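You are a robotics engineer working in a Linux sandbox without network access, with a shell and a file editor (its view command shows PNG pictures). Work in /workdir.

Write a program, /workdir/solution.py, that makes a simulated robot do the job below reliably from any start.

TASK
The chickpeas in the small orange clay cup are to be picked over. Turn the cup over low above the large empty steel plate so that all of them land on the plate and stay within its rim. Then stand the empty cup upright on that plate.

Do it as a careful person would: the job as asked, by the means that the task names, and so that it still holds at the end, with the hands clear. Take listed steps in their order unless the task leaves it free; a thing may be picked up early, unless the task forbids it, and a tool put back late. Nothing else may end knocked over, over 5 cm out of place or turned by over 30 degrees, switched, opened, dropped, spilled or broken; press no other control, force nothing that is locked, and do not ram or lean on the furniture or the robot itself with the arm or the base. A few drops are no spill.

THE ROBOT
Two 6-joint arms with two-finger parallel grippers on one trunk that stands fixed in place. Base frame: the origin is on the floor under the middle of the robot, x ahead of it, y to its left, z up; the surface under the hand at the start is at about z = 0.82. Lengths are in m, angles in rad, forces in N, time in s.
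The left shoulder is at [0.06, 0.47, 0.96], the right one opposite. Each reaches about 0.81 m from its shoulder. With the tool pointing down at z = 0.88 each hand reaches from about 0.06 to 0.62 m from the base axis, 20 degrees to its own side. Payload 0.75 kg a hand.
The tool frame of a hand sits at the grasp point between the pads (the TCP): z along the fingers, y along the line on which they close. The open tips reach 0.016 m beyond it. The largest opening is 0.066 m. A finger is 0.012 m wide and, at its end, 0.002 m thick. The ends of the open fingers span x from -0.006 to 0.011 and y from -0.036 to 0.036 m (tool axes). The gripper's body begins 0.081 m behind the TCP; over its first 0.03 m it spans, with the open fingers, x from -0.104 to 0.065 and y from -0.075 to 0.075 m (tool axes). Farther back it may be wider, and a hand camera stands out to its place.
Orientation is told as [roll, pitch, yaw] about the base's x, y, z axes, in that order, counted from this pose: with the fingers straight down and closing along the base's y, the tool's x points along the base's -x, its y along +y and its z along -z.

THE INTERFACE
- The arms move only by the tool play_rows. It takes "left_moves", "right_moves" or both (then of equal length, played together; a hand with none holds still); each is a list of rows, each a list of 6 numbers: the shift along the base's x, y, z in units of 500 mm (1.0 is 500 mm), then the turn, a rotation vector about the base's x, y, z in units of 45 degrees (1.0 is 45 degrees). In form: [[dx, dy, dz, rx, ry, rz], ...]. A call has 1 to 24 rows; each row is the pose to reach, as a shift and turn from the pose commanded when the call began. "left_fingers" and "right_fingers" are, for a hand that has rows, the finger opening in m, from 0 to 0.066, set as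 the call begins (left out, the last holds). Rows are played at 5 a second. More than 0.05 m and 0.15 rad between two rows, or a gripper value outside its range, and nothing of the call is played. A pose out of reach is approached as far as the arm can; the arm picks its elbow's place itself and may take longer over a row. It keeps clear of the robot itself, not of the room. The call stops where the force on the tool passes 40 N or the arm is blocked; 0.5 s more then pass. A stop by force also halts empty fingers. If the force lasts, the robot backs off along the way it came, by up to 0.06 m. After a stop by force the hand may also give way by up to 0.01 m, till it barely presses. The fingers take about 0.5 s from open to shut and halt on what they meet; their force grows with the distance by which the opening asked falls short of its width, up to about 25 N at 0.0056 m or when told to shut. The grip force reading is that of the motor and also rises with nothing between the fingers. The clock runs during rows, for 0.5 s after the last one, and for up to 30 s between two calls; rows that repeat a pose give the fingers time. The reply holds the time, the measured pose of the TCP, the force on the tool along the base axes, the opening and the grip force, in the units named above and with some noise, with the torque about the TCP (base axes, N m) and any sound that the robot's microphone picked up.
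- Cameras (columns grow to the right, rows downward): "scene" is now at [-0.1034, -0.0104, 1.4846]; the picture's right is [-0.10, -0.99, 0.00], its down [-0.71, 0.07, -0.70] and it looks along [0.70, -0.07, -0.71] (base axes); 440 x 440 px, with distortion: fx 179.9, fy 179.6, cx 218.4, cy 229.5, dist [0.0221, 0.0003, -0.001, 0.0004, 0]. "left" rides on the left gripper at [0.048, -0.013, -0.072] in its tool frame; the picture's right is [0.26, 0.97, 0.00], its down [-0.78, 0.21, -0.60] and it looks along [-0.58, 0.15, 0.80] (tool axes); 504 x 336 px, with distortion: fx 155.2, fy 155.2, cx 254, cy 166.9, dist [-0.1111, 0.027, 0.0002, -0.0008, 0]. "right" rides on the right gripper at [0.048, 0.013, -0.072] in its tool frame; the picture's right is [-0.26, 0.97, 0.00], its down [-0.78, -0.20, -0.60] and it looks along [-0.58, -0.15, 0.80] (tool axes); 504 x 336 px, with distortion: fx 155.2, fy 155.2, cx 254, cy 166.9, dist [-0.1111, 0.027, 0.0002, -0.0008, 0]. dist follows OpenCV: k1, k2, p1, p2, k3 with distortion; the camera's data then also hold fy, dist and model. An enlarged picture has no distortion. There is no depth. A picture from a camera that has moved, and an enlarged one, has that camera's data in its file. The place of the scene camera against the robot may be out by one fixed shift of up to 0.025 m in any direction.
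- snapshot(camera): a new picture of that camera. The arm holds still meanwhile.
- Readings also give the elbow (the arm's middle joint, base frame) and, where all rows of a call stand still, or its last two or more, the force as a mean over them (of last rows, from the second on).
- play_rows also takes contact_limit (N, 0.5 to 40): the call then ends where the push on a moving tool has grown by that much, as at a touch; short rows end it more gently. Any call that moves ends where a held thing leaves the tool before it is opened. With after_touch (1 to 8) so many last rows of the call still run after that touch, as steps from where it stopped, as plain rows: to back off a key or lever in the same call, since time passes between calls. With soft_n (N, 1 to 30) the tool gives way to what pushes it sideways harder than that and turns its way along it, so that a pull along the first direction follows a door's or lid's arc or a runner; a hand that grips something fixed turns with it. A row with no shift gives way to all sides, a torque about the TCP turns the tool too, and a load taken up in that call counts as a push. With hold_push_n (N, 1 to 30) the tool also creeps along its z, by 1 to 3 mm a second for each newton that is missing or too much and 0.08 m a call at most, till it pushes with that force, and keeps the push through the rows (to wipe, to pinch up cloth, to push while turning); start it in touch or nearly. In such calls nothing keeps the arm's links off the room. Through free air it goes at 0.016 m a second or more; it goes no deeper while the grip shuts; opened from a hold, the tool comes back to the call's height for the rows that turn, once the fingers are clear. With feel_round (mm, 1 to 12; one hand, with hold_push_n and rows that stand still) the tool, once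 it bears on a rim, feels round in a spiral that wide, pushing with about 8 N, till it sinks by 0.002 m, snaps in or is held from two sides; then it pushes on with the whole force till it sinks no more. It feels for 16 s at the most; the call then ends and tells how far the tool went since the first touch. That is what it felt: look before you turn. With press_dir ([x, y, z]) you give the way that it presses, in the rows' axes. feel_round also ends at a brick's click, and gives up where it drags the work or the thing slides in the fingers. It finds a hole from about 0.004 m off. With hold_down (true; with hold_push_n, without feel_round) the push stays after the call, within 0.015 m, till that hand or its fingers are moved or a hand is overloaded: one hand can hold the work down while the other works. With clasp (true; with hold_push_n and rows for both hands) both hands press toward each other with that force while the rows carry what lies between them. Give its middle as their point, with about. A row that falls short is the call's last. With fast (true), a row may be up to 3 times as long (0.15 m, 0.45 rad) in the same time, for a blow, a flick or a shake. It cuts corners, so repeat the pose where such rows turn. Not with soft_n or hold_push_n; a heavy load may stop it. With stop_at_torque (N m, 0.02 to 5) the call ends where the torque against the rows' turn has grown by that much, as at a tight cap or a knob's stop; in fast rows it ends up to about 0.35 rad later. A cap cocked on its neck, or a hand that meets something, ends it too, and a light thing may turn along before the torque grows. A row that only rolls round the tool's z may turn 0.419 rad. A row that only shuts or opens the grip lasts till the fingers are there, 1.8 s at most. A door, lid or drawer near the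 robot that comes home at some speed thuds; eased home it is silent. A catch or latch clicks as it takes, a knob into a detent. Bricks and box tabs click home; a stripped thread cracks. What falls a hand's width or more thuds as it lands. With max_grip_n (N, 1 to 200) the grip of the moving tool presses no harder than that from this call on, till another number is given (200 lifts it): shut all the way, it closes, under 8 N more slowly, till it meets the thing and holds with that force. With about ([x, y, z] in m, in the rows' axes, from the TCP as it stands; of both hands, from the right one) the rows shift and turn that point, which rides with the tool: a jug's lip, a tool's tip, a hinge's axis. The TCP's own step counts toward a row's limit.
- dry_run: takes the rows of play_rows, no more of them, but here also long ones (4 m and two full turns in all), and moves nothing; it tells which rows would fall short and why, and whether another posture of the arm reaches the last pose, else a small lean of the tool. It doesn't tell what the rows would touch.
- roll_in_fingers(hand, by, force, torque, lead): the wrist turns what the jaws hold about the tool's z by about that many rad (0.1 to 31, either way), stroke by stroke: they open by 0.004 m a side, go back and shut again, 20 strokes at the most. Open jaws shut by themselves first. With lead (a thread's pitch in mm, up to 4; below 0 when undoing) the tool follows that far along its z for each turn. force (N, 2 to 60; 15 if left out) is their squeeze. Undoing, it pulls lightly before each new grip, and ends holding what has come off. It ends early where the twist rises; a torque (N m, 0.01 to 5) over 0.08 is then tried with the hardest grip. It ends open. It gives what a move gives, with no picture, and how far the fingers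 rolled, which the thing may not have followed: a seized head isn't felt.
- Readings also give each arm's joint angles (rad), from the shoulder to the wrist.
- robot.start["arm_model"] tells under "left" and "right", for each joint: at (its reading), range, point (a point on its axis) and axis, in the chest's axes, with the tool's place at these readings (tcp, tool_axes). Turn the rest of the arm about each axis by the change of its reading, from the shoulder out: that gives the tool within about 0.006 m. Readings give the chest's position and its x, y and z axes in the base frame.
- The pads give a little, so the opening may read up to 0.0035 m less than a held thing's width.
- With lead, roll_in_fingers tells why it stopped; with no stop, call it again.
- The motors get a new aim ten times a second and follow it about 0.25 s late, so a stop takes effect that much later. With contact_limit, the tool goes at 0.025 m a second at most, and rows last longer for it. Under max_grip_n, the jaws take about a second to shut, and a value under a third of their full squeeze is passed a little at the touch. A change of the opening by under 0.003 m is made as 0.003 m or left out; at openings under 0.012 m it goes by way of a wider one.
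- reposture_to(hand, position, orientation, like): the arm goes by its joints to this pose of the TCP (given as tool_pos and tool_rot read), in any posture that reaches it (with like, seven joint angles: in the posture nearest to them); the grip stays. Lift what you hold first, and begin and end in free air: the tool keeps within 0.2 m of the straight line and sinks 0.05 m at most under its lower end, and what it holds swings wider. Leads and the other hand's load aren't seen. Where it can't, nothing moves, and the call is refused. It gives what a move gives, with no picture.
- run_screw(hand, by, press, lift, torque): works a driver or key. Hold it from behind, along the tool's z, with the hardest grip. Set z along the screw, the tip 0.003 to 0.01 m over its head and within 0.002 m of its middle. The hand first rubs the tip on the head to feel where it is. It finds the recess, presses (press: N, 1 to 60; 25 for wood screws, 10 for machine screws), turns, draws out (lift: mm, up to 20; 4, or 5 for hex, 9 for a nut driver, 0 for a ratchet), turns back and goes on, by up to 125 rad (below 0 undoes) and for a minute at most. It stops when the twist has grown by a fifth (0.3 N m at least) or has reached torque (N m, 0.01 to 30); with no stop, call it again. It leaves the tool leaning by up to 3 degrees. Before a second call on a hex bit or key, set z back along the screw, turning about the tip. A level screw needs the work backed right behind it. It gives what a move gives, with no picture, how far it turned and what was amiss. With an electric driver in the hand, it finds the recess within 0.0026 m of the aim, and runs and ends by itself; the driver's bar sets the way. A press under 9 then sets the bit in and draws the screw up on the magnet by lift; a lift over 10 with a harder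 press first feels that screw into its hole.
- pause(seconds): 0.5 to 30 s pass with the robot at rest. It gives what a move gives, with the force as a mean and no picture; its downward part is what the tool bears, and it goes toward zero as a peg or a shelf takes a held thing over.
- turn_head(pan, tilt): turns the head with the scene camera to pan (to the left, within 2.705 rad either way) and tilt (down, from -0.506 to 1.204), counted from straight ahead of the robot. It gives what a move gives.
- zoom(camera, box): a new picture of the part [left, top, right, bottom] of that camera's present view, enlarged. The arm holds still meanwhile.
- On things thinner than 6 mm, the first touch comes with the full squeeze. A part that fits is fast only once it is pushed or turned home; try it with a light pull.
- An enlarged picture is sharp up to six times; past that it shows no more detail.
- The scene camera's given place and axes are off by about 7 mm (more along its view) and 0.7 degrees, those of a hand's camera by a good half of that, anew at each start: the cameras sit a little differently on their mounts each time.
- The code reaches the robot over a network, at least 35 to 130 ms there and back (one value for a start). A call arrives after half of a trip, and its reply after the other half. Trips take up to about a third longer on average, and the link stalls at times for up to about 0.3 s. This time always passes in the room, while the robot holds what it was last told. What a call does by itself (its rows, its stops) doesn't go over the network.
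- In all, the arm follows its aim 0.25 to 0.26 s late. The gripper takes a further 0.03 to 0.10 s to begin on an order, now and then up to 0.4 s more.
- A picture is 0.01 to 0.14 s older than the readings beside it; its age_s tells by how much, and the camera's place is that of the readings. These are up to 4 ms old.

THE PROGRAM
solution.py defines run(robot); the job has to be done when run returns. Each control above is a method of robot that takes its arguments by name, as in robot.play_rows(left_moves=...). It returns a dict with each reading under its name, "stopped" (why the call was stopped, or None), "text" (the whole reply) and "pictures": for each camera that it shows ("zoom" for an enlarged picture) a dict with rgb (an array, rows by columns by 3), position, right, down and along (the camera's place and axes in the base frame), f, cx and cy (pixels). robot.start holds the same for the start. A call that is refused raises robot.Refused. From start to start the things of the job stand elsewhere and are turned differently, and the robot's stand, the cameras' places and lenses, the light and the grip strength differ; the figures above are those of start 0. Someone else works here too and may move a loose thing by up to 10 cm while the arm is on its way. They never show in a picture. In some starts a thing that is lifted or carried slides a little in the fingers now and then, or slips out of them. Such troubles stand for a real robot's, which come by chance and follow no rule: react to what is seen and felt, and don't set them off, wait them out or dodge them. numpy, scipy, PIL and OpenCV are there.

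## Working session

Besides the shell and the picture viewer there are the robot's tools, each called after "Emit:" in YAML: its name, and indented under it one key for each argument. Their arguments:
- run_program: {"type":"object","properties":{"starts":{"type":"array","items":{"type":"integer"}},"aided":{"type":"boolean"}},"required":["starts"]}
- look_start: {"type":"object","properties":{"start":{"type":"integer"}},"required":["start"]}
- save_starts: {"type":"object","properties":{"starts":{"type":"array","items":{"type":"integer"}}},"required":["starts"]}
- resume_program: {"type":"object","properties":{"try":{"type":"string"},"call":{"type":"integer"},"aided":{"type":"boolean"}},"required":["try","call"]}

Start 0 reads:
t: 0.0
left_tool_pos: [0.2891, 0.028, 1.0872]
left_tool_rot: [0.014, 0.007, 0.0]
left_wrist_force: [1.2, -2.2, 0.7]
left_moment: [0.04, 0.03, -0.03]
left_finger_gap: 0.066
left_grasp_force: 0.1
left_joint angles: [1.093, 0.639, 0.0, 0.515, 0.0, 2.004, 1.091]
left_elbow: [0.1641, 0.2689, 1.165]
right_tool_pos: [0.3219, -0.267, 1.0904]
right_tool_rot: [-0.002, 0.009, 0.002]
right_wrist_force: [-0.4, -1.0, -0.8]
right_moment: [0.04, -0.01, 0.03]
right_finger_gap: 0.066
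right_grasp_force: 0.0
right_joint angles: [0.658, -0.084, 0.0, 1.567, 0.003, 1.667, 0.654]
right_elbow: [0.0871, -0.4489, 1.264]
chest position: [0.0001, -0.0, 0.9601]
chest axes: [[1.0, 0.0, 0.0], [0.0, 1.0, 0.0], [0.0, 0.0, 1.0]]
head pan, tilt: [-0.099, 0.794]
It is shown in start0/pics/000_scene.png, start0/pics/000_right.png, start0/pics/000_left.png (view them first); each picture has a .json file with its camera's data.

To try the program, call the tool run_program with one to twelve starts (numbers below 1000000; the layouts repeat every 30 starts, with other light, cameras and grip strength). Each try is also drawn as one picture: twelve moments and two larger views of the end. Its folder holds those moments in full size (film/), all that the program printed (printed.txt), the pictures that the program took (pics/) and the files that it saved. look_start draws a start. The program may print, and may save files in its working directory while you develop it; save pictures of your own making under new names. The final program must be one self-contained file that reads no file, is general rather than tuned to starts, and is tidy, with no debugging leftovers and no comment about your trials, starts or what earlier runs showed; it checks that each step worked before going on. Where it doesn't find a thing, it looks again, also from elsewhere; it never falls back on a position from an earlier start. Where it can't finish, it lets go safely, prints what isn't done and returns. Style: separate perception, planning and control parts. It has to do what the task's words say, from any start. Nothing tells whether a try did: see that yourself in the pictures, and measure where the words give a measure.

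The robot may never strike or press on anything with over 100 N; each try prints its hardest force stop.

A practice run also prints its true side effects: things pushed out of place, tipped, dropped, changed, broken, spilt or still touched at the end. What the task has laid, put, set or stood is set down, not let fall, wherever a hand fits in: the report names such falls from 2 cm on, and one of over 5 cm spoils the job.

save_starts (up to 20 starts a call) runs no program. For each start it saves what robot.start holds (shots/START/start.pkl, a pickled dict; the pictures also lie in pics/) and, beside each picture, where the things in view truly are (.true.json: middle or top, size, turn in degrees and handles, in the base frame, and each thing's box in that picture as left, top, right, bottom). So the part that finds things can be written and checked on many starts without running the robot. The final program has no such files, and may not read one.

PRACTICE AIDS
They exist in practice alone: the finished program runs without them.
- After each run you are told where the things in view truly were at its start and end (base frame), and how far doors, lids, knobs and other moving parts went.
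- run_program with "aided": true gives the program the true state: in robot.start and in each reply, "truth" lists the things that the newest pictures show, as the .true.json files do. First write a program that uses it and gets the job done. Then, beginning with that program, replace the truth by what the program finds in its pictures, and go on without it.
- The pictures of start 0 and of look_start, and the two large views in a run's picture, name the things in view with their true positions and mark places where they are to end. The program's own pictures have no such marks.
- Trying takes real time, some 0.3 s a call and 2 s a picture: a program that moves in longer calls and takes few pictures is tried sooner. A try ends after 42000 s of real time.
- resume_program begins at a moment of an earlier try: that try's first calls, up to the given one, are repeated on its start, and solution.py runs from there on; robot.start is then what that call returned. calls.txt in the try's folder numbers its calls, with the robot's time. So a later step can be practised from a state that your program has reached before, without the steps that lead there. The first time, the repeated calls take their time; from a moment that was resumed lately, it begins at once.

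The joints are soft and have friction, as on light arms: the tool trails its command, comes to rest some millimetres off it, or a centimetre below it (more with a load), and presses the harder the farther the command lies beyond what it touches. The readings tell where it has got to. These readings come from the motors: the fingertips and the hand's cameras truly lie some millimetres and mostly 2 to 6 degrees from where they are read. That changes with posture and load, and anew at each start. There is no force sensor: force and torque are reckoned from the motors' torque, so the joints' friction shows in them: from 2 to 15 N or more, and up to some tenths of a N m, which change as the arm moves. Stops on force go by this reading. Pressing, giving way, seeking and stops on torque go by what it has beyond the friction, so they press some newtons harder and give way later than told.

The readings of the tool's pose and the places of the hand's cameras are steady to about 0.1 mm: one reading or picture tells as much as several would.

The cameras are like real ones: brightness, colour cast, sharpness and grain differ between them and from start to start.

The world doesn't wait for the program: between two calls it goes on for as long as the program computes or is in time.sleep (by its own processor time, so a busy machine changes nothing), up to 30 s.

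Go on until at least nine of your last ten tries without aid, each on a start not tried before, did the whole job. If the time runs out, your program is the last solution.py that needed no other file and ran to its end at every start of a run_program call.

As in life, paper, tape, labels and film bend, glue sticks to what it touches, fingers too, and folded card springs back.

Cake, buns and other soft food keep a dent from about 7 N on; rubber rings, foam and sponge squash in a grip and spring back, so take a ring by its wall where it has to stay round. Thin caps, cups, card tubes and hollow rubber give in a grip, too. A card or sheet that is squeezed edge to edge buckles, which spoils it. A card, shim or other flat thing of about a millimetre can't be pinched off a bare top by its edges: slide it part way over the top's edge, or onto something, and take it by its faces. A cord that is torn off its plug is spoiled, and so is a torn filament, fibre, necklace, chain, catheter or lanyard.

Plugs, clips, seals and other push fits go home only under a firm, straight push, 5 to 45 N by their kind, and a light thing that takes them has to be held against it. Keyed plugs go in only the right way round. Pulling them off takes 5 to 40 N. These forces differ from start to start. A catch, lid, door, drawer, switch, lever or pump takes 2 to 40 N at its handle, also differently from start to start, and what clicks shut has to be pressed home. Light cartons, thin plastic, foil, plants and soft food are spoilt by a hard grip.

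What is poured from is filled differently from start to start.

```bash
cd /workdir; ls -laR . | head -50; cat start0/pics/*.json; python3 -V; nproc; free -g
```

```text
.:
total 16
drwxr-xr-x  4 agent agent 4096 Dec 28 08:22 .
drwxr-xr-x 22 root  root  4096 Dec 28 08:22 ..
drwxr-xr-x  2 agent agent 4096 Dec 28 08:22 pics
drwxr-xr-x  3 agent agent 4096 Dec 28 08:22 start0

./pics:
total 8
drwxr-xr-x 2 agent agent 4096 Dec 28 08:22 .
drwxr-xr-x 4 agent agent 4096 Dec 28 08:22 ..

./start0:
total 12
drwxr-xr-x 3 agent agent 4096 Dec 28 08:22 .
drwxr-xr-x 4 agent agent 4096 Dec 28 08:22 ..
drwxr-xr-x 2 agent agent 4096 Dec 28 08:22 pics

./start0/pics:
total 740
drwxr-xr-x 2 agent agent   4096 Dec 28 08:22 .
drwxr-xr-x 3 agent agent   4096 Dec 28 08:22 ..
-rw-r--r-- 1 agent agent    273 Jan  1  1970 000_left.json
-rw-r--r-- 1 agent agent 231577 Jan  1  1970 000_left.png
-rw-r--r-- 1 agent agent    278 Jan  1  1970 000_right.json
-rw-r--r-- 1 agent agent 224330 Jan  1  1970 000_right.png
-rw-r--r-- 1 agent agent    276 Jan  1  1970 000_scene.json
-rw-r--r-- 1 agent agent 278239 Jan  1  1970 000_scene.png
{"position": [0.241, 0.0141, 1.1599], "right": [-0.2555, 0.9667, 0.0158], "down": [0.78, 0.1966, 0.5941], "along": [0.5711, 0.1641, -0.8042], "f": 155.2, "cx": 254.0, "cy": 166.9, "fy": 155.2, "dist": [-0.1111, 0.027, 0.0002, -0.0008, 0], "model": "radial", "age_s": 0.092}{"position": [0.2742, -0.2533, 1.1624], "right": [0.2545, 0.967, -0.0041], "down": [0.7808, -0.2029, 0.5909], "along": [0.5706, -0.1535, -0.8067], "f": 155.2, "cx": 254.0, "cy": 166.9, "fy": 155.2, "dist": [-0.1111, 0.027, 0.0002, -0.0008, 0], "model": "radial", "age_s": 0.118}{"position": [-0.1034, -0.0104, 1.4846], "right": [-0.0995, -0.995, 0.0], "down": [-0.7099, 0.071, -0.7007], "along": [0.6972, -0.0697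, -0.7135], "f": 179.9, "cx": 218.4, "cy": 229.5, "fy": 179.6, "dist": [0.0221, 0.0003, -0.001, 0.0004, 0], "model": "radial", "age_s": 0.115}Python 3.13.15
2
               total        used        free      shared  buff/cache   available
Mem:               3           0           3           0           0           3
Swap:              0           0           0
```

View /workdir/start0/pics/000_scene.png

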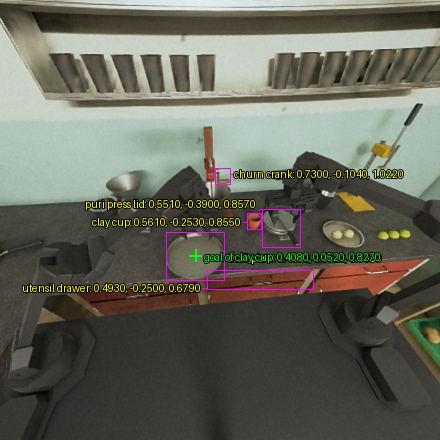

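View /workdir/start0/pics/000_right.png

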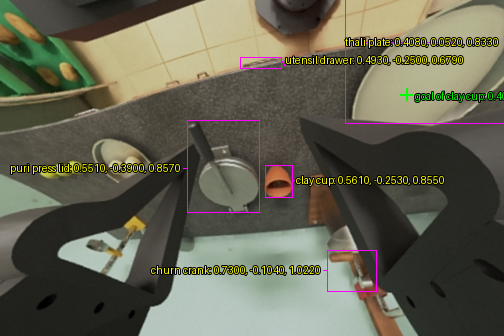

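View /workdir/start0/pics/000_left.png

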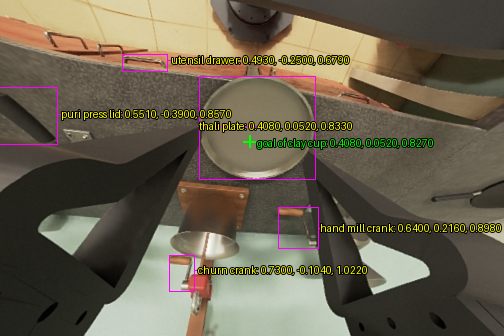

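Emit:
save_starts:
  starts: [0,1,2,3,4,5,6,7,8,9,10,11,12,13,14,15,16,17,18,19]

```text
shots/0: start.pkl, pics/000_scene.true.json, pics/000_right.true.json, pics/000_left.true.json
shots/1: start.pkl, pics/000_scene.true.json, pics/000_right.true.json, pics/000_left.true.json
shots/2: start.pkl, pics/000_scene.true.json, pics/000_right.true.json, pics/000_left.true.json
shots/3: start.pkl, pics/000_scene.true.json, pics/000_right.true.json, pics/000_left.true.json
shots/4: start.pkl, pics/000_scene.true.json, pics/000_right.true.json, pics/000_left.true.json
shots/5: start.pkl, pics/000_scene.true.json, pics/000_right.true.json, pics/000_left.true.json
shots/6: start.pkl, pics/000_scene.true.json, pics/000_right.true.json, pics/000_left.true.json
shots/7: start.pkl, pics/000_scene.true.json, pics/000_right.true.json, pics/000_left.true.json
shots/8: start.pkl, pics/000_scene.true.json, pics/000_right.true.json, pics/000_left.true.json
shots/9: start.pkl, pics/000_scene.true.json, pics/000_right.true.json, pics/000_left.true.json
shots/10: start.pkl, pics/000_scene.true.json, pics/000_right.true.json, pics/000_left.true.json
shots/11: start.pkl, pics/000_scene.true.json, pics/000_right.true.json, pics/000_left.true.json
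shots/12: start.pkl, pics/000_scene.true.json, pics/000_right.true.json, pics/000_left.true.json
shots/13: start.pkl, pics/000_scene.true.json, pics/000_right.true.json, pics/000_left.true.json
shots/14: start.pkl, pics/000_scene.true.json, pics/000_right.true.json, pics/000_left.true.json
shots/15: start.pkl, pics/000_scene.true.json, pics/000_right.true.json, pics/000_left.true.json
shots/16: start.pkl, pics/000_scene.true.json, pics/000_right.true.json, pics/000_left.true.json
shots/17: start.pkl, pics/000_scene.true.json, pics/000_right.true.json, pics/000_left.true.json
shots/18: start.pkl, pics/000_scene.true.json, pics/000_right.true.json, pics/000_left.true.json
shots/19: start.pkl, pics/000_scene.true.json, pics/000_right.true.json, pics/000_left.true.json
```

```bash
cd /workdir; ls -R shots/0; cat shots/0/pics/*.true.json; python3 -c "
import pickle,pprint
d=pickle.load(open('shots/0/start.pkl','rb'))
for k,v in d.items():
    if k=='pictures':
        for c,p in v.items(): print(c,{a:(b if a!='rgb' else b.shape) for a,b in p.items()})
    else: print(k, repr(v))
"
```

```text
shots/0:
pics
start.pkl

shots/0/pics:
000_left.json
000_left.png
000_left.true.json
000_right.json
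000_right.png
000_right.true.json
000_scene.json
000_scene.png
000_scene.true.json
{"time_s": 0.0, "things": [{"name": "clay cup", "centre": [0.561, -0.253, 0.855], "size": [0.068, 0.068, 0.07], "yaw": -98.0, "tilt": 0, "foot_top_z": [0.82, 0.89]}, {"name": "thali plate", "centre": [0.408, 0.052, 0.833], "size": [0.258, 0.258, 0.026], "yaw": 87.0, "tilt": 0, "foot_top_z": [0.82, 0.846], "box": [199, 76, 315, 179]}, {"name": "puri press lid", "centre": [0.551, -0.39, 0.857], "handles": [[0.4, -0.39, 0.888]], "moves": "turns", "axis": [0.0, 1.0, 0.0], "pivot": [0.673, -0.39, 0.851], "now": -0.0, "shut_open": [0.0, 105.0], "box": [-34, 87, 57, 144]}, {"name": "hand mill crank", "centre": [0.64, 0.216, 0.898], "handles": [[0.64, 0.193, 0.87]], "moves": "turns", "axis": [0.0, -1.0, 0.0], "pivot": [0.64, 0.255, 0.97], "now": -0.0, "shut_open": [0.0, 360.0], "box": [278, 207, 318, 248]}, {"name": "churn crank", "centre": [0.73, -0.104, 1.022], "handles": [[0.73, -0.122, 1.003]], "moves": "turns", "axis": [0.0, -1.0, 0.0], "pivot": [0.73, -0.072, 1.063], "now": -0.0, "shut_open": [0.0, 360.0], "box": [169, 255, 194, 291]}, {"name": "utensil drawer", "centre": [0.493, -0.25, 0.679], "handles": [[0.302, -0.25, 0.702]], "moves": "slides", "axis": [-1.0, 0.0, 0.0], "now": 0.0, "shut_open": [0.0, 0.336], "box": [122, 54, 167, 71]}]}{"time_s": 0.0, "things": [{"name": "clay cup", "centre": [0.561, -0.253, 0.855], "size": [0.068, 0.068, 0.07], "yaw": -98.0, "tilt": 0, "foot_top_z": [0.82, 0.89], "box": [265, 165, 292, 197]}, {"name": "thali plate", "centre": [0.408, 0.052, 0.833], "size": [0.258, 0.258, 0.026], "yaw": 87.0, "tilt": 0, "foot_top_z": [0.82, 0.846], "box": [345, -40, 580, 123]}, {"name": "puri press lid", "centre": [0.551, -0.39, 0.857], "handles": [[0.4, -0.39, 0.888]],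 "moves": "turns", "axis": [0.0, 1.0, 0.0], "pivot": [0.673, -0.39, 0.851], "now": -0.0, "shut_open": [0.0, 105.0], "box": [187, 120, 259, 212]}, {"name": "hand mill crank", "centre": [0.64, 0.216, 0.898], "handles": [[0.64, 0.193, 0.87]], "moves": "turns", "axis": [0.0, -1.0, 0.0], "pivot": [0.64, 0.255, 0.97], "now": -0.0, "shut_open": [0.0, 360.0]}, {"name": "churn crank", "centre": [0.73, -0.104, 1.022], "handles": [[0.73, -0.122, 1.003]], "moves": "turns", "axis": [0.0, -1.0, 0.0], "pivot": [0.73, -0.072, 1.063], "now": -0.0, "shut_open": [0.0, 360.0], "box": [327, 250, 376, 291]}, {"name": "utensil drawer", "centre": [0.493, -0.25, 0.679], "handles": [[0.302, -0.25, 0.702]], "moves": "slides", "axis": [-1.0, 0.0, 0.0], "now": 0.0, "shut_open": [0.0, 0.336], "box": [240, 57, 281, 68]}]}{"time_s": 0.0, "things": [{"name": "clay cup", "centre": [0.561, -0.253, 0.855], "size": [0.068, 0.068, 0.07], "yaw": -98.0, "tilt": 0, "foot_top_z": [0.82, 0.89], "box": [247, 213, 261, 229]}, {"name": "thali plate", "centre": [0.408, 0.052, 0.833], "size": [0.258, 0.258, 0.026], "yaw": 87.0, "tilt": 0, "foot_top_z": [0.82, 0.846], "box": [166, 232, 224, 280]}, {"name": "puri press lid", "centre": [0.551, -0.39, 0.857], "handles": [[0.4, -0.39, 0.888]], "moves": "turns", "axis": [0.0, 1.0, 0.0], "pivot": [0.673, -0.39, 0.851], "now": -0.0, "shut_open": [0.0, 105.0], "box": [262, 209, 300, 247]}, {"name": "hand mill crank", "centre": [0.64, 0.216, 0.898], "handles": [[0.64, 0.193, 0.87]], "moves": "turns", "axis": [0.0, -1.0, 0.0], "pivot": [0.64, 0.255, 0.97], "now": -0.0, "shut_open": [0.0, 360.0]}, {"name": "churn crank", "centre": [0.73, -0.104, 1.022], "handles": [[0.73, -0.122, 1.003]], "moves": "turns", "axis": [0.0, -1.0, 0.0], "pivot": [0.73, -0.072, 1.063], "now": -0.0, "shut_open":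 [0.0, 360.0], "box": [215, 168, 230, 184]}, {"name": "utensil drawer", "centre": [0.493, -0.25, 0.679], "handles": [[0.302, -0.25, 0.702]], "moves": "slides", "axis": [-1.0, 0.0, 0.0], "now": 0.0, "shut_open": [0.0, 0.336], "box": [207, 270, 313, 289]}]}stopped None
text 't: 0.0\nleft_tool_pos: [0.2891, 0.028, 1.0872]\nleft_tool_rot: [0.014, 0.007, 0.0]\nleft_wrist_force: [1.2, -2.2, 0.7]\nleft_moment: [0.04, 0.03, -0.03]\nleft_finger_gap: 0.066\nleft_grasp_force: 0.1\nleft_joint angles: [1.093, 0.639, 0.0, 0.515, 0.0, 2.004, 1.091]\nleft_elbow: [0.1641, 0.2689, 1.165]\nright_tool_pos: [0.3219, -0.267, 1.0904]\nright_tool_rot: [-0.002, 0.009, 0.002]\nright_wrist_force: [-0.4, -1.0, -0.8]\nright_moment: [0.04, -0.01, 0.03]\nright_finger_gap: 0.066\nright_grasp_force: 0.0\nright_joint angles: [0.658, -0.084, 0.0, 1.567, 0.003, 1.667, 0.654]\nright_elbow: [0.0871, -0.4489, 1.264]\nchest position: [0.0001, -0.0, 0.9601]\nchest axes: [[1.0, 0.0, 0.0], [0.0, 1.0, 0.0], [0.0, 0.0, 1.0]]\nhead pan, tilt: [-0.099, 0.794]'
t 0.0
left_tool_pos [0.2891, 0.028, 1.0872]
left_tool_rot [0.014, 0.007, 0.0]
left_wrist_force [1.2, -2.2, 0.7]
left_moment [0.04, 0.03, -0.03]
left_finger_gap 0.066
left_grasp_force 0.1
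left_joint angles [1.093, 0.639, 0.0, 0.515, 0.0, 2.004, 1.091]
left_elbow [0.1641, 0.2689, 1.165]
right_tool_pos [0.3219, -0.267, 1.0904]
right_tool_rot [-0.002, 0.009, 0.002]
right_wrist_force [-0.4, -1.0, -0.8]
right_moment [0.04, -0.01, 0.03]
right_finger_gap 0.066
right_grasp_force 0.0
right_joint angles [0.658, -0.084, 0.0, 1.567, 0.003, 1.667, 0.654]
right_elbow [0.0871, -0.4489, 1.264]
chest position [0.0001, -0.0, 0.9601]
chest axes [[1.0, 0.0, 0.0], [0.0, 1.0, 0.0], [0.0, 0.0, 1.0]]
head pan, tilt [-0.099, 0.794]
scene {'position': array([-0.1034, -0.0104,  1.4846]), 'right': array([-0.0995, -0.995 ,  0.    ]), 'down': array([-0.7099,  0.071 , -0.7007]), 'along': array([ 0.6972, -0.0697, -0.7135]), 'f': 179.9, 'cx': 218.4, 'cy': 229.5, 'fy': 179.6, 'dist': array([ 0.0221,  0.0003, -0.001 ,  0.0004,  0.    ]), 'model': 'radial', 'age_s': 0.115, 'rgb': (440, 440, 3)}
right {'position': array([ 0.2742, -0.2533,  1.1624]), 'right': array([ 0.2545,  0.967 , -0.0041]), 'down': array([ 0.7808, -0.2029,  0.5909]), 'along': array([ 0.5706, -0.1535, -0.8067]), 'f': 155.2, 'cx': 254.0, 'cy': 166.9, 'fy': 155.2, 'dist': array([-0.1111,  0.027 ,  0.0002, -0.0008,  0.    ]), 'model': 'radial', 'age_s': 0.118, 'rgb': (336, 504, 3)}
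left {'position': array([0.241 , 0.0141, 1.1599]), 'right': array([-0.2555,  0.9667,  0.0158]), 'down': array([0.78  , 0.1966, 0.5941]), 'along': array([ 0.5711,  0.1641, -0.8042]), 'f': 155.2, 'cx': 254.0, 'cy': 166.9, 'fy': 155.2, 'dist': array([-0.1111,  0.027 ,  0.0002, -0.0008,  0.    ]), 'model': 'radial', 'age_s': 0.092, 'rgb': (336, 504, 3)}
arm_model {'left': {'at': [1.0924, 0.63879, 0.0, 0.51505, 0.0007, 2.00364, 1.09135], 'range': [[-3.05433, 3.05433], [-1.81514, 1.22173], [0.0, 0.0], [0.03491, 3.10669], [-3.05433, 3.05433], [-1.8326, 2.19911], [-3.05433, 3.05433]], 'point': [[0.06, 0.47, -0.0481], [0.06, 0.47, 0.0], [0.06, 0.47, 0.0], [0.1644, 0.2688, 0.2054], [0.2485, 0.1065, 0.2864], [0.2906, 0.0253, 0.3269], [0.2898, 0.0267, 0.2221]], 'axis': [[0.0, 0.0, -1.0], [0.8877, 0.4604, 0.0], [0.0, 0.0, 0.0], [0.8877, 0.4604, 0.0], [-0.4209, 0.8117, -0.405], [0.8878, 0.4601, -0.0006], [0.0078, -0.0138, 0.9999]], 'slides': [False, False, False, False, False, False, False], 'tcp': [0.2891, 0.028, 0.1271], 'tool_axes': [[-1.0, 0.0004, 0.007], [0.0005, 0.9999, 0.0138], [-0.007, 0.0138, -0.9999]]}, 'right': {'at': [0.65747, -0.0836, 0.0, 1.56696, 0.00332, 1.66696, 0.6552], 'range': [[-3.05433, 3.05433], [-1.81514, 1.22173], [0.0, 0.0], [0.03491, 3.10669], [-3.05433, 3.05433], [-1.8326, 2.19911], [-3.05433, 3.05433]], 'point': [[0.06, -0.47, -0.048], [0.06, -0.47, 0.0], [0.06, -0.47, 0.0], [0.0871, -0.4491, 0.3039], [0.2448, -0.3273, 0.3214], [0.3237, -0.2664, 0.3302], [0.3228, -0.2667, 0.2254]], 'axis': [[0.0, 0.0, 1.0], [-0.6111, 0.7916, 0.0], [0.0, 0.0, 0.0], [-0.6111, 0.7916, 0.0], [0.7885, 0.6087, 0.0874], [-0.6113, 0.7914, 0.0034], [-0.0089, -0.0026, -1.0]], 'slides': [False, False, False, False, False, False, False], 'tcp': [0.322, -0.267, 0.1304], 'tool_axes': [[-1.0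, -0.0018, 0.0081], [-0.0018, 1.0, -0.0026], [-0.0081, -0.0026, -1.0]]}}
```

```bash
cd /workdir; cat > summ.py <<'E'
import pickle,json,glob,sys
import numpy as np
from PIL import Image
ss=sorted(int(p.split('/')[1]) for p in glob.glob('shots/*'))
for s in ss:
    d=pickle.load(open(f'shots/{s}/start.pkl','rb'))
    th={t['name']:t for t in json.load(open(f'shots/{s}/pics/000_scene.true.json'))['things']}
    c=th.get('clay cup');p=th.get('thali plate')
    print(s,'cup',c['centre'],c['size'],'plate',p['centre'],p['size'],'L',d['left_tool_pos'],'R',d['right_tool_pos'],d['head pan, tilt'],d['chest position'])
    print('     ',[(k,v['centre']) for k,v in th.items() if k not in('clay cup','thali plate')])
E
python3 summ.py
python3 -c "
from PIL import Image
for k in range(2):
    W=Image.new('RGB',(440*4,330*3))
    for i in range(10):
        im=Image.open(f'shots/{k*10+i}/pics/000_scene.png').crop((60,100,400,355)).resize((440,330),Image.LANCZOS)
        W.paste(im,(440*(i%4),330*(i//4)))
    W.save(f'pics/m{k}.png')
"
```

```text
0 cup [0.561, -0.253, 0.855] [0.068, 0.068, 0.07] plate [0.408, 0.052, 0.833] [0.258, 0.258, 0.026] L [0.2891, 0.028, 1.0872] R [0.3219, -0.267, 1.0904] [-0.099, 0.794] [0.0001, -0.0, 0.9601]
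      [('puri press lid', [0.551, -0.39, 0.857]), ('hand mill crank', [0.64, 0.216, 0.898]), ('churn crank', [0.73, -0.104, 1.022]), ('utensil drawer', [0.493, -0.25, 0.679])]
1 cup [0.446, -0.247, 0.855] [0.068, 0.068, 0.07] plate [0.439, 0.072, 0.833] [0.258, 0.258, 0.026] L [0.2865, 0.0484, 1.0884] R [0.2868, -0.2087, 1.1441] [-0.154, 0.724] [0.0, 0.0001, 0.96]
      [('puri press lid', [0.551, -0.34, 0.857])]
2 cup [0.415, -0.17, 0.855] [0.068, 0.068, 0.07] plate [0.499, 0.066, 0.833] [0.258, 0.258, 0.026] L [0.2769, 0.0861, 1.0884] R [0.3101, -0.1715, 1.1108] [-0.222, 0.939] [0.0001, -0.0001, 0.9599]
      [('puri press lid', [0.601, -0.39, 0.857])]
3 cup [0.476, -0.252, 0.855] [0.068, 0.068, 0.07] plate [0.467, 0.103, 0.833] [0.258, 0.258, 0.026] L [0.2843, 0.0593, 1.0884] R [0.3063, -0.1784, 1.0899] [-0.197, 0.716] [-0.0001, -0.0001, 0.9599]
      [('puri press lid', [0.601, -0.34, 0.857])]
4 cup [0.416, -0.165, 0.855] [0.068, 0.068, 0.07] plate [0.414, 0.073, 0.833] [0.258, 0.258, 0.026] L [0.2746, 0.0931, 1.0885] R [0.2661, -0.1165, 1.1194] [-0.157, 0.77] [0.0001, -0.0001, 0.9599]
      [('hand mill crank', [0.64, 0.216, 0.898])]
5 cup [0.29, -0.082, 0.855] [0.068, 0.068, 0.07] plate [0.36, 0.247, 0.833] [0.258, 0.258, 0.026] L [0.3093, 0.2821, 1.17] R [0.2887, -0.0286, 1.0883] [0.304, 0.803] [-0.0, 0.0001, 0.9599]
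      [('hand mill crank', [0.59, 0.266, 0.898]), ('churn crank', [0.68, -0.054, 1.022]), ('churn pot', [0.65, 0.0, 0.906]), ('churn paddle', [0.65, 0.0, 0.889]), ('churn head', [0.702, 0.0, 1.066]), ('puri press lid', [0.501, -0.34, 0.857])]
6 cup [0.591, -0.128, 0.855] [0.068, 0.068, 0.07] plate [0.46, 0.067, 0.833] [0.258, 0.258, 0.026] L [0.277, 0.088, 1.0882] R [0.3142, -0.164, 1.0892] [0.108, 0.686] [-0.0001, -0.0001, 0.96]
      [('puri press lid', [0.601, -0.34, 0.857])]
7 cup [0.413, -0.181, 0.855] [0.068, 0.068, 0.07] plate [0.408, 0.293, 0.833] [0.258, 0.258, 0.026] L [0.289, 0.205, 1.1503] R [0.2774, -0.0859, 1.122] [0.157, 0.733] [0.0001, 0.0002, 0.96]
      [('puri press lid', [0.551, -0.29, 0.857]), ('hand mill crank', [0.64, 0.316, 0.898])]
8 cup [0.346, -0.158, 0.855] [0.068, 0.068, 0.07] plate [0.426, 0.124, 0.833] [0.258, 0.258, 0.026] L [0.2784, 0.0819, 1.0889] R [0.2629, -0.1223, 1.0892] [0.023, 0.799] [-0.0001, -0.0001, 0.96]
      [('puri press lid', [0.551, -0.34, 0.857]), ('hand mill crank', [0.64, 0.266, 0.898])]
9 cup [0.495, -0.183, 0.855] [0.068, 0.068, 0.07] plate [0.412, 0.129, 0.833] [0.258, 0.258, 0.026] L [0.2678, 0.1118, 1.0893] R [0.2671, -0.1138, 1.0888] [0.017, 1.035] [0.0, -0.0001, 0.9601]
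      [('puri press lid', [0.551, -0.29, 0.857])]
10 cup [0.537, -0.054, 0.855] [0.068, 0.068, 0.07] plate [0.45, -0.57, 0.833] [0.178, 0.178, 0.026] L [0.3104, 0.171, 1.1159] R [0.356, -0.6835, 1.0775] [0.379, 0.799] [-0.0001, -0.0002, 0.9599]
      [('dough ball', [0.45, -0.54, 0.839]), ('lime half', [0.43, -0.88, 0.83]), ('lime press ram', [0.68, -0.81, 1.072]), ('steel tumbler', [0.68, -0.59, 0.872]), ('hand mill crank', [0.64, 0.316, 0.898]), ('bowl drawer', [0.493, -0.73, 0.679]), ('lime press lever', [0.737, -0.846, 1.207])]
11 cup [0.375, -0.24, 0.855] [0.068, 0.068, 0.07] plate [0.352, 0.132, 0.833] [0.258, 0.258, 0.026] L [0.2764, 0.0899, 1.0885] R [0.3096, -0.1724, 1.089] [-0.089, 1.038] [0.0002, 0.0, 0.9599]
      [('puri press lid', [0.501, -0.39, 0.857]), ('churn crank', [0.68, -0.104, 1.022]), ('hand mill crank', [0.59, 0.216, 0.898]), ('churn head', [0.702, -0.05, 1.066]), ('churn pot', [0.65, -0.05, 0.906]), ('churn paddle', [0.65, -0.05, 0.889]), ('utensil drawer', [0.443, -0.25, 0.679])]
12 cup [0.466, -0.072, 0.855] [0.068, 0.068, 0.07] plate [0.484, 0.164, 0.833] [0.258, 0.258, 0.026] L [0.317, 0.1585, 1.0894] R [0.2743, -0.0954, 1.0883] [-0.061, 1.007] [0.0001, -0.0001, 0.9599]
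      [('hand mill crank', [0.69, 0.316, 0.898]), ('puri press lid', [0.601, -0.29, 0.857])]
13 cup [0.474, -0.218, 0.855] [0.068, 0.068, 0.07] plate [0.413, 0.023, 0.833] [0.258, 0.258, 0.026] L [0.2894, 0.0266, 1.0875] R [0.3681, -0.308, 1.0903] [-0.042, 0.843] [-0.0, 0.0, 0.96]
      [('puri press lid', [0.551, -0.39, 0.857]), ('churn crank', [0.73, -0.104, 1.022]), ('dough ball', [0.45, -0.64, 0.839]), ('utensil drawer', [0.493, -0.25, 0.679]), ('hand mill crank', [0.64, 0.216, 0.898])]
14 cup [0.534, -0.15, 0.855] [0.068, 0.068, 0.07] plate [0.45, -0.62, 0.833] [0.178, 0.178, 0.026] L [0.2753, 0.0921, 1.089] R [0.3041, -0.7416, 1.078] [0.134, 0.759] [-0.0, -0.0, 0.96]
      [('lime half', [0.43, -0.875, 0.83]), ('dough ball', [0.45, -0.59, 0.839]), ('lime press ram', [0.68, -0.86, 1.072]), ('steel tumbler', [0.68, -0.64, 0.872]), ('bowl drawer', [0.493, -0.78, 0.679]), ('hand mill crank', [0.64, 0.266, 0.898])]
15 cup [0.295, -0.093, 0.855] [0.068, 0.068, 0.07] plate [0.405, 0.18, 0.833] [0.258, 0.258, 0.026] L [0.3107, 0.1709, 1.0894] R [0.2851, -0.0535, 1.0883] [0.093, 0.993] [0.0001, -0.0001, 0.9603]
      [('hand mill crank', [0.59, 0.316, 0.898]), ('puri press lid', [0.501, -0.29, 0.857]), ('churn crank', [0.68, -0.004, 1.022]), ('churn head', [0.702, 0.05, 1.066]), ('churn pot', [0.65, 0.05, 0.906]), ('churn paddle', [0.65, 0.05, 0.889]), ('utensil drawer', [0.443, -0.15, 0.679])]
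16 cup [0.503, -0.064, 0.855] [0.068, 0.068, 0.07] plate [0.45, -0.57, 0.833] [0.178, 0.178, 0.026] L [0.3041, 0.182, 1.0895] R [0.3452, -0.6981, 1.0735] [-0.003, 0.719] [-0.0001, -0.0001, 0.96]
      [('lime half', [0.43, -0.88, 0.83]), ('dough ball', [0.45, -0.54, 0.839]), ('lime press ram', [0.68, -0.81, 1.072]), ('hand mill crank', [0.64, 0.316, 0.898]), ('steel tumbler', [0.68, -0.59, 0.872]), ('bowl drawer', [0.493, -0.73, 0.679]), ('lime press lever', [0.738, -0.845, 1.207])]
17 cup [0.488, -0.226, 0.855] [0.068, 0.068, 0.07] plate [0.414, 0.14, 0.833] [0.258, 0.258, 0.026] L [0.281, 0.0733, 1.0886] R [0.3115, -0.1694, 1.0894] [0.094, 1.004] [0.0001, -0.0001, 0.9601]
      [('puri press lid', [0.551, -0.34, 0.857]), ('churn crank', [0.73, -0.054, 1.022]), ('hand mill crank', [0.64, 0.266, 0.898])]
18 cup [0.487, -0.163, 0.855] [0.068, 0.068, 0.07] plate [0.491, 0.123, 0.833] [0.258, 0.258, 0.026] L [0.2771, 0.0865, 1.0887] R [0.2624, -0.1229, 1.089] [0.089, 0.881] [0.0001, -0.0, 0.96]
      [('puri press lid', [0.601, -0.29, 0.857])]
19 cup [0.431, -0.129, 0.855] [0.068, 0.068, 0.07] plate [0.427, 0.16, 0.833] [0.258, 0.258, 0.026] L [0.263, 0.1224, 1.1218] R [0.2642, -0.1192, 1.0896] [-0.009, 1.021] [0.0001, -0.0001, 0.9599]
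      [('puri press lid', [0.551, -0.29, 0.857])]
```

View /workdir/pics/m0.png

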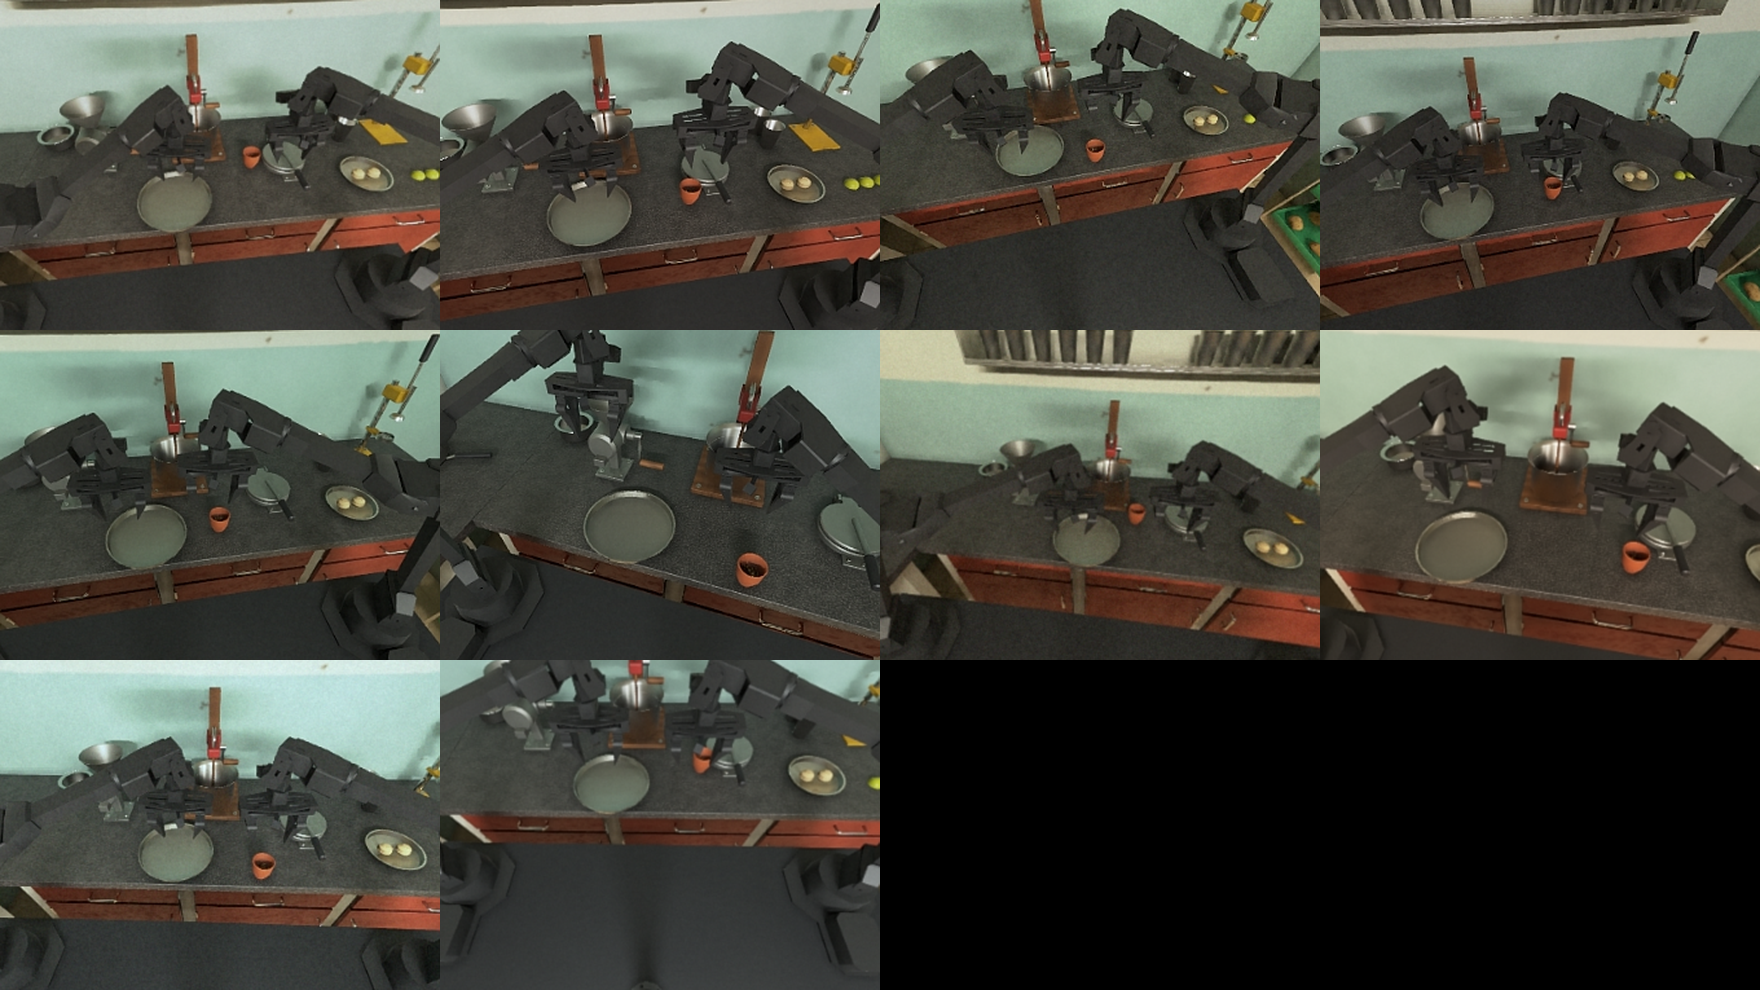

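View /workdir/pics/m1.png

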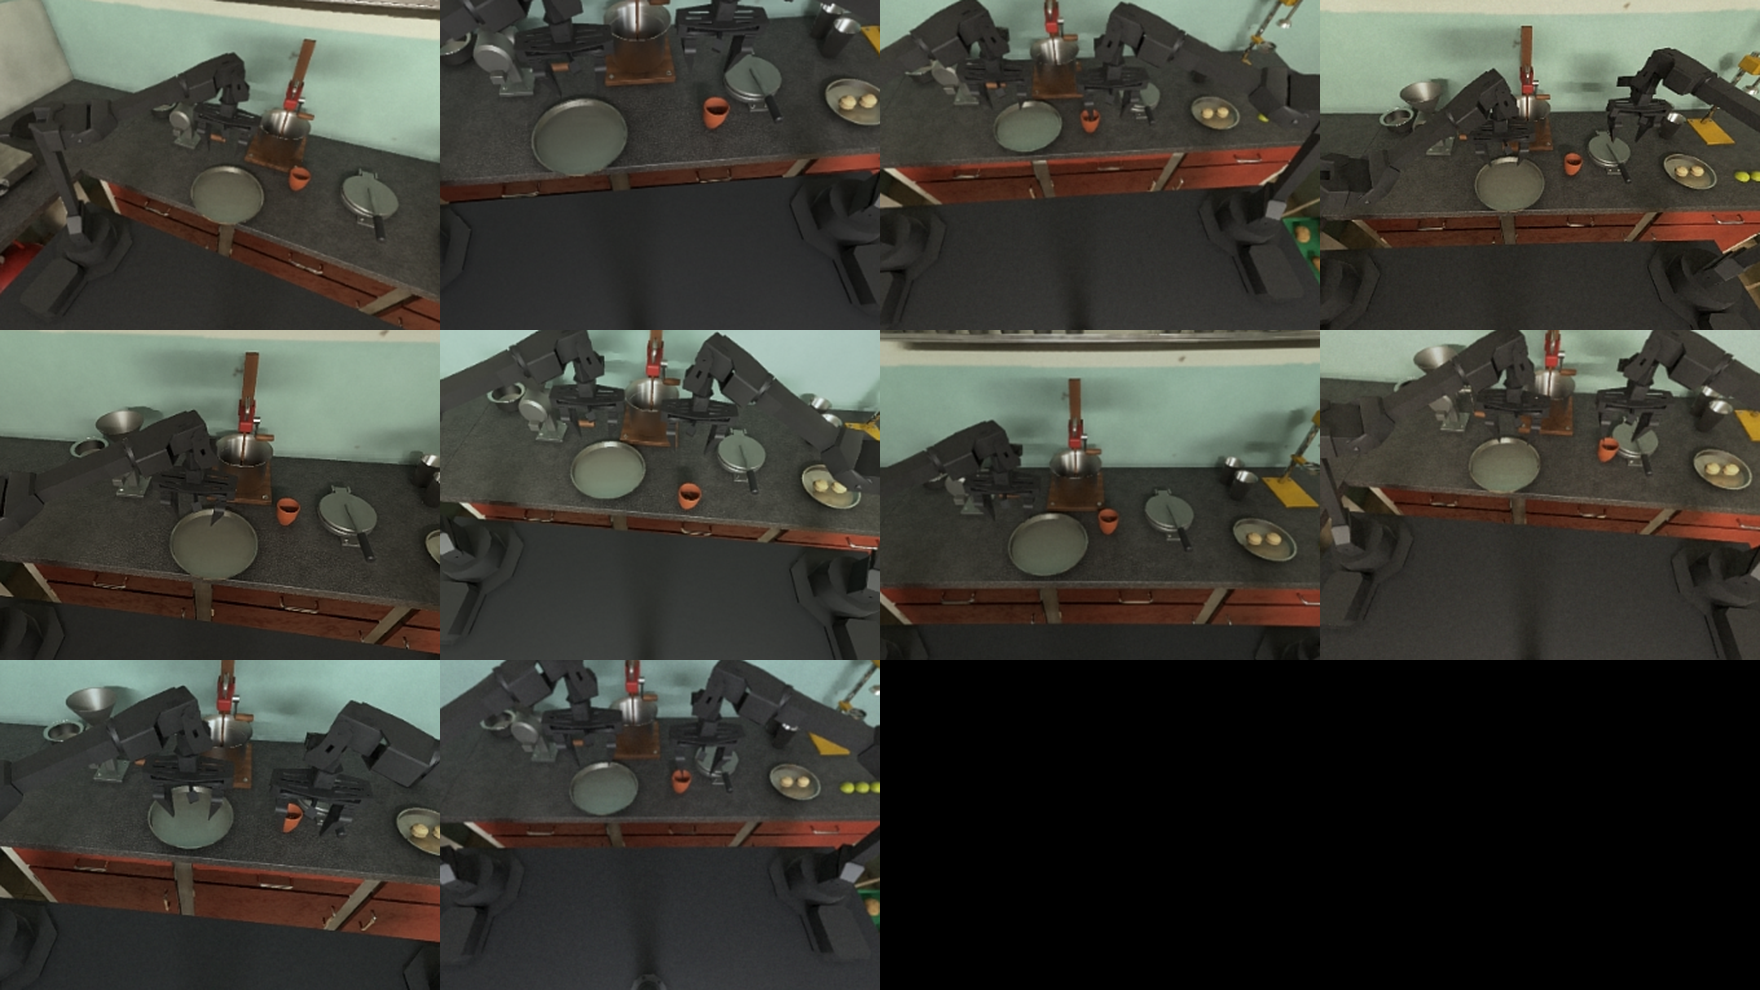

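```bash
mkdir -p /workdir/dev; cd /workdir; cat > dev/base.py <<'E'
import numpy as np, pickle
from scipy.spatial.transform import Rotation as Rot
R0=np.diag([-1.,1.,-1.])
def rotm(rpy): return Rot.from_euler('xyz',rpy).as_matrix()@R0
def tool(az,pitch,roll=0.):
    """az: heading of fingers, pitch: down from level, roll about tool z (0: camera below)"""
    z=np.array([np.cos(az)*np.cos(pitch),np.sin(az)*np.cos(pitch),-np.sin(pitch)])
    y=np.array([-np.sin(az),np.cos(az),0.]); x=np.cross(y,z)
    return np.c_[x,y,z]@Rot.from_rotvec([0,0,roll]).as_matrix()
class Rb:
    def __init__(s,robot): s.r=robot; s.last=robot.start; s.log=[]; s.note('start',robot.start)
    def note(s,tag,r):
        s.log.append((tag,r))
        if 'left_tool_pos' in r: s.last=r
        return r
    def pose(s,h): return np.array(s.last[h+'_tool_pos']),rotm(s.last[h+'_tool_rot'])
    def path(s,h,poses,step=0.03,ang=0.12,fingers=None,hold=1,**kw):
        p0,Q0=s.pose(h); pts=[]; p,Q=p0,Q0
        for p1,Q1 in poses:
            p1=np.array(p1,float); rv=Rot.from_matrix(Q1@Q.T).as_rotvec()
            n=max(1,int(np.ceil(max(np.linalg.norm(p1-p)/step,np.linalg.norm(rv)/ang))))
            for i in range(1,n+1): pts.append((p+(p1-p)*i/n,Rot.from_rotvec(rv*i/n).as_matrix()@Q))
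            p,Q=p1,Q1
        pts+= [pts[-1]]*hold
        pb,Qb=p0,Q0
        while pts:
            ch=pts[:24]
            k=next((i for i,(a,b) in enumerate(ch) if Rot.from_matrix(b@Qb.T).magnitude()>2.9),len(ch))
            ch=pts[:k]; pts=pts[k:]
            rows=[[*((a-pb)/.5),*(Rot.from_matrix(b@Qb.T).as_rotvec()/(np.pi/4))] for a,b in ch]
            args={h+'_moves':[[float(v) for v in r] for r in rows],**kw}
            if fingers is not None: args[h+'_fingers']=fingers
            r=s.note('move',s.r.play_rows(**args)); pb,Qb=ch[-1]
            if r['stopped']: print('STOP',r['stopped']); break
        p,Q=s.pose(h)
        print(h,'err',np.round((p-poses[-1][0])*1000,1),np.round(np.degrees(Rot.from_matrix(Q@poses[-1][1].T).as_rotvec()),1),'q',r[h+'_joint angles'],'F',r[h+'_wrist_force'],'gap',r[h+'_finger_gap'],r[h+'_grasp_force'],'pics',list(r.get('pictures',{})))
        return r
    def snap(s,c,tag='snap'): return s.note(tag,s.r.snapshot(camera=c))
    def zoom_at(s,P,half,tag='zoom',cam='scene',view=None):
        c=view or s.log[0][1]['pictures']['scene']
        d=np.array(P)-c['position']; z=d@c['along']; u=c['cx']+c['f']*(d@c['right'])/z; v=c['cy']+c['f']*(d@c['down'])/z
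        return s.note(tag,s.r.zoom(camera=cam,box=[int(u-half),int(v-half),int(u-half)+2*half,int(v-half)+2*half]))
    def save(s): pickle.dump(s.log,open('log.pkl','wb'))
def truth(r,name):
    t=r['truth']; t=t['things'] if isinstance(t,dict) else t
    c=[x for x in t if x['name']==name]
    return max(c,key=lambda x:x.get('size',[0])[0]) if c else None
E
cat > dev/e1.py <<'E'
def run(robot):
    b=Rb(robot)
    print(robot.start['truth'])
    print([m for m in dir(robot) if not m.startswith('_')])
    cup=np.array(truth(robot.start,'clay cup')['centre'])
    r=b.zoom_at(cup,20); print(r['text']); print({k:(v if k!='rgb' else v.shape) for k,v in r['pictures']['zoom'].items()})
    r=b.zoom_at(truth(robot.start,'thali plate')['centre'],40)
    r=b.path('left',[([0.3,0.25,1.1],tool(-1.2,1.0))]); print(r['text'])
    r=b.path('right',[([0.35,-0.05,1.1],tool(1.2,0.0))])
    b.zoom_at([0.32,-0.12,1.1],50)
    r=b.path('right',[([0.35,-0.05,1.1],tool(1.2,0.0,1.57))])
    b.zoom_at([0.32,-0.12,1.1],50)
    az=np.arctan2(cup[1]+.47,cup[0]-.06); Q=tool(az,np.radians(40))
    r=b.path('right',[(cup-Q[:,2]*0.12+[0,0,0.1],Q)])
    r=b.path('right',[(cup-Q[:,2]*0.10+[0,0,0.0],Q)]); b.snap('right')
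    r=b.path('right',[(cup-Q[:,2]*0.07+[0,0,-0.02],Q)]); b.snap('right')
    r=b.note('z',robot.zoom(camera='right',box=[152,67,352,267])); print({k:(v if k!='rgb' else v.shape) for k,v in r['pictures']['zoom'].items()})
    b.zoom_at(cup-Q[:,2]*0.08,40)
    b.save()
E
cat dev/base.py dev/e1.py > solution.py
```

```text
(no output)
```

Emit:
run_program:
  starts: [4]
  aided: true

```text
start 4: the program ran to its end; ended at 17 s after 14 calls; force stops 0; side effects: none; picture: runs/002_start4/film.png
truly, at the start (base frame, m): clay cup middle [0.416, -0.165, 0.855], turned 160.0 degrees; thali plate middle [0.414, 0.073, 0.833], turned 77.0 degrees; hand mill crank middle [0.64, 0.216, 0.898], turned to -0.0 degrees (shut 0.0, open 360.0)
truly, at the end (base frame, m): clay cup middle [0.416, -0.165, 0.855], turned 160.0 degrees; thali plate middle [0.414, 0.073, 0.833], turned 77.0 degrees; utensil drawer middle [0.493, -0.25, 0.679], slid to 0.0 (shut 0.0, open 0.336); puri press lid middle [0.551, -0.39, 0.857], turned to -0.0 degrees (shut 0.0, open 105.0); churn paddle middle [0.7, -0.05, 0.889], turned to -0.0 degrees (shut 0.0, open 360.0); churn pot middle [0.7, -0.05, 0.906], turned 180.0 degrees; hand mill crank middle [0.64, 0.216, 0.898], turned to -0.0 degrees (shut 0.0, open 360.0); churn crank middle [0.73, -0.104, 1.022], turned to -0.0 degrees (shut 0.0, open 360.0)
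truly, parts that move: hand mill crank turns from 0 (shut) to 360 (open) degrees: -0 at the start, -0 to -0 on the way, -0 at the end; churn crank turns from 0 (shut) to 360 (open) degrees: -0 at the start, -0 to -0 on the way, -0 at the end; churn head slides from 0 (shut) to 140 (open) mm: -0 at the start, -0 to -0 on the way, -0 at the end; churn paddle turns from 0 (shut) to 360 (open) degrees: -0 at the start, -0 to -0 on the way, -0 at the end; puri press lid turns from 0 (shut) to 105 (open) degrees: -0 at the start, -0 to -0 on the way, -0 at the end; utensil drawer slides from 0 (shut) to 336 (open) mm: 0 at the start, 0 to 0 on the way, 0 at the end
58, 0.026], 'yaw': 77.0, 'tilt': 0, 'foot_top_z': [0.82, 0.846]}, {'name': 'hand mill crank', 'centre': [0.64, 0.216, 0.898], 'handles': [[0.64, 0.193, 0.87]], 'moves': 'turns', 'axis': [0.0, -1.0, 0.0], 'pivot': [0.64, 0.255, 0.97], 'now': -0.0, 'shut_open': [0.0, 360.0]}]
['Refused', 'start']
10.98 times; it has an f, cx and cy of its own
{'position': array([-0.1025, -0.0166,  1.4872]), 'right': array([-0.157 , -0.9876,  0.    ]), 'down': array([-0.6873,  0.1092, -0.7181]), 'along': array([ 0.7092, -0.1127, -0.696 ]), 'f': 2104.4, 'cx': 59.7, 'cy': 16.7, 'age_s': 0.036, 'rgb': (440, 440, 3)}
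left err [ 1.7 -0.7  1.2] [ 0.   1.3 -0.7] q [0.524, -0.393, 0.0, 1.93, 0.389, 1.192, -0.752] F [8.6, -6.9, 4.1] gap 0.0659 0.0 pics []
t: 3.2
left_tool_pos: [0.3017, 0.2493, 1.1012]
left_tool_rot: [-0.024, -0.562, -1.199]
left_wrist_force: [8.6, -6.9, 4.1]
left_moment: [0.0, -0.29, 0.14]
left_finger_gap: 0.0659
left_grasp_force: 0.0
left_joint angles: [0.524, -0.393, 0.0, 1.93, 0.389, 1.192, -0.752]
left_elbow: [0.0079, 0.4999, 1.2599]
right_tool_pos: [0.266, -0.1163, 1.1196]
right_tool_rot: [-0.009, 0.005, 0.0]
right_wrist_force: [-0.6, -3.6, -3.3]
right_moment: [0.26, -0.04, 0.05]
right_finger_gap: 0.0659
right_grasp_force: 0.0
right_joint angles: [1.044, 0.215, 0.0, 1.091, 0.0, 1.848, 1.042]
right_elbow: [0.1209, -0.3651, 1.2399]
left joints allow a turn about the tool's z of: [2.269, -3.665]
chest position: [0.0001, -0.0001, 0.9599]
chest axes: [[1.0, 0.0, 0.0], [0.0, 1.0, 0.0], [0.0, 0.0, 1.0]]
head pan, tilt: [-0.157, 0.77]
right err [-22.8 -14.1   3.1] [-14.   19.4 -12. ] q [0.967, -0.152, 0.0, 2.028, 0.702, 0.084, -0.524] F [6.9, 6.2, 2.2] gap 0.0659 0.2 pics []
right err [ 1.7 -4.2  7.1] [-0.5  0.1 -2. ] q [0.827, -0.01, 0.0, 2.112, 2.524, 0.613, -1.051] F [0.0, 1.3, 6.9] gap 0.0659 0.1 pics []
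right err [ 3.1  0.  -6.7] [-0.4  1.7  0.3] q [0.689, -0.367, 0.0, 2.288, 0.073, 0.377, -0.077] F [11.8, 6.7, -0.7] gap 0.0659 0.1 pics []
right err [-4.4 -1.3  8.3] [ 0.2 -0.9 -0. ] q [0.721, -0.129, 0.0, 2.482, 0.162, -0.098, -0.159] F [2.1, -1.5, 7.6] gap 0.0659 0.1 pics []
right err [-6.2 -1.2 -4.2] [-0.3  0.6  0.1] q [0.719, 0.096, 0.0, 2.443, 0.024, -0.26, -0.017] F [-8.8, -5.2, 6.1] gap 0.0659 0.0 pics []
{'position': array([ 0.2952, -0.2484,  0.8857]), 'right': array([-0.5026,  0.8415,  0.1982]), 'down': array([ 0.174 , -0.1261,  0.9767]), 'along': array([ 0.8468,  0.5254, -0.083 ]), 'f': 236.0, 'cx': 255.0, 'cy': 165.7, 'age_s': 0.041, 'rgb': (332, 504, 3)}
```

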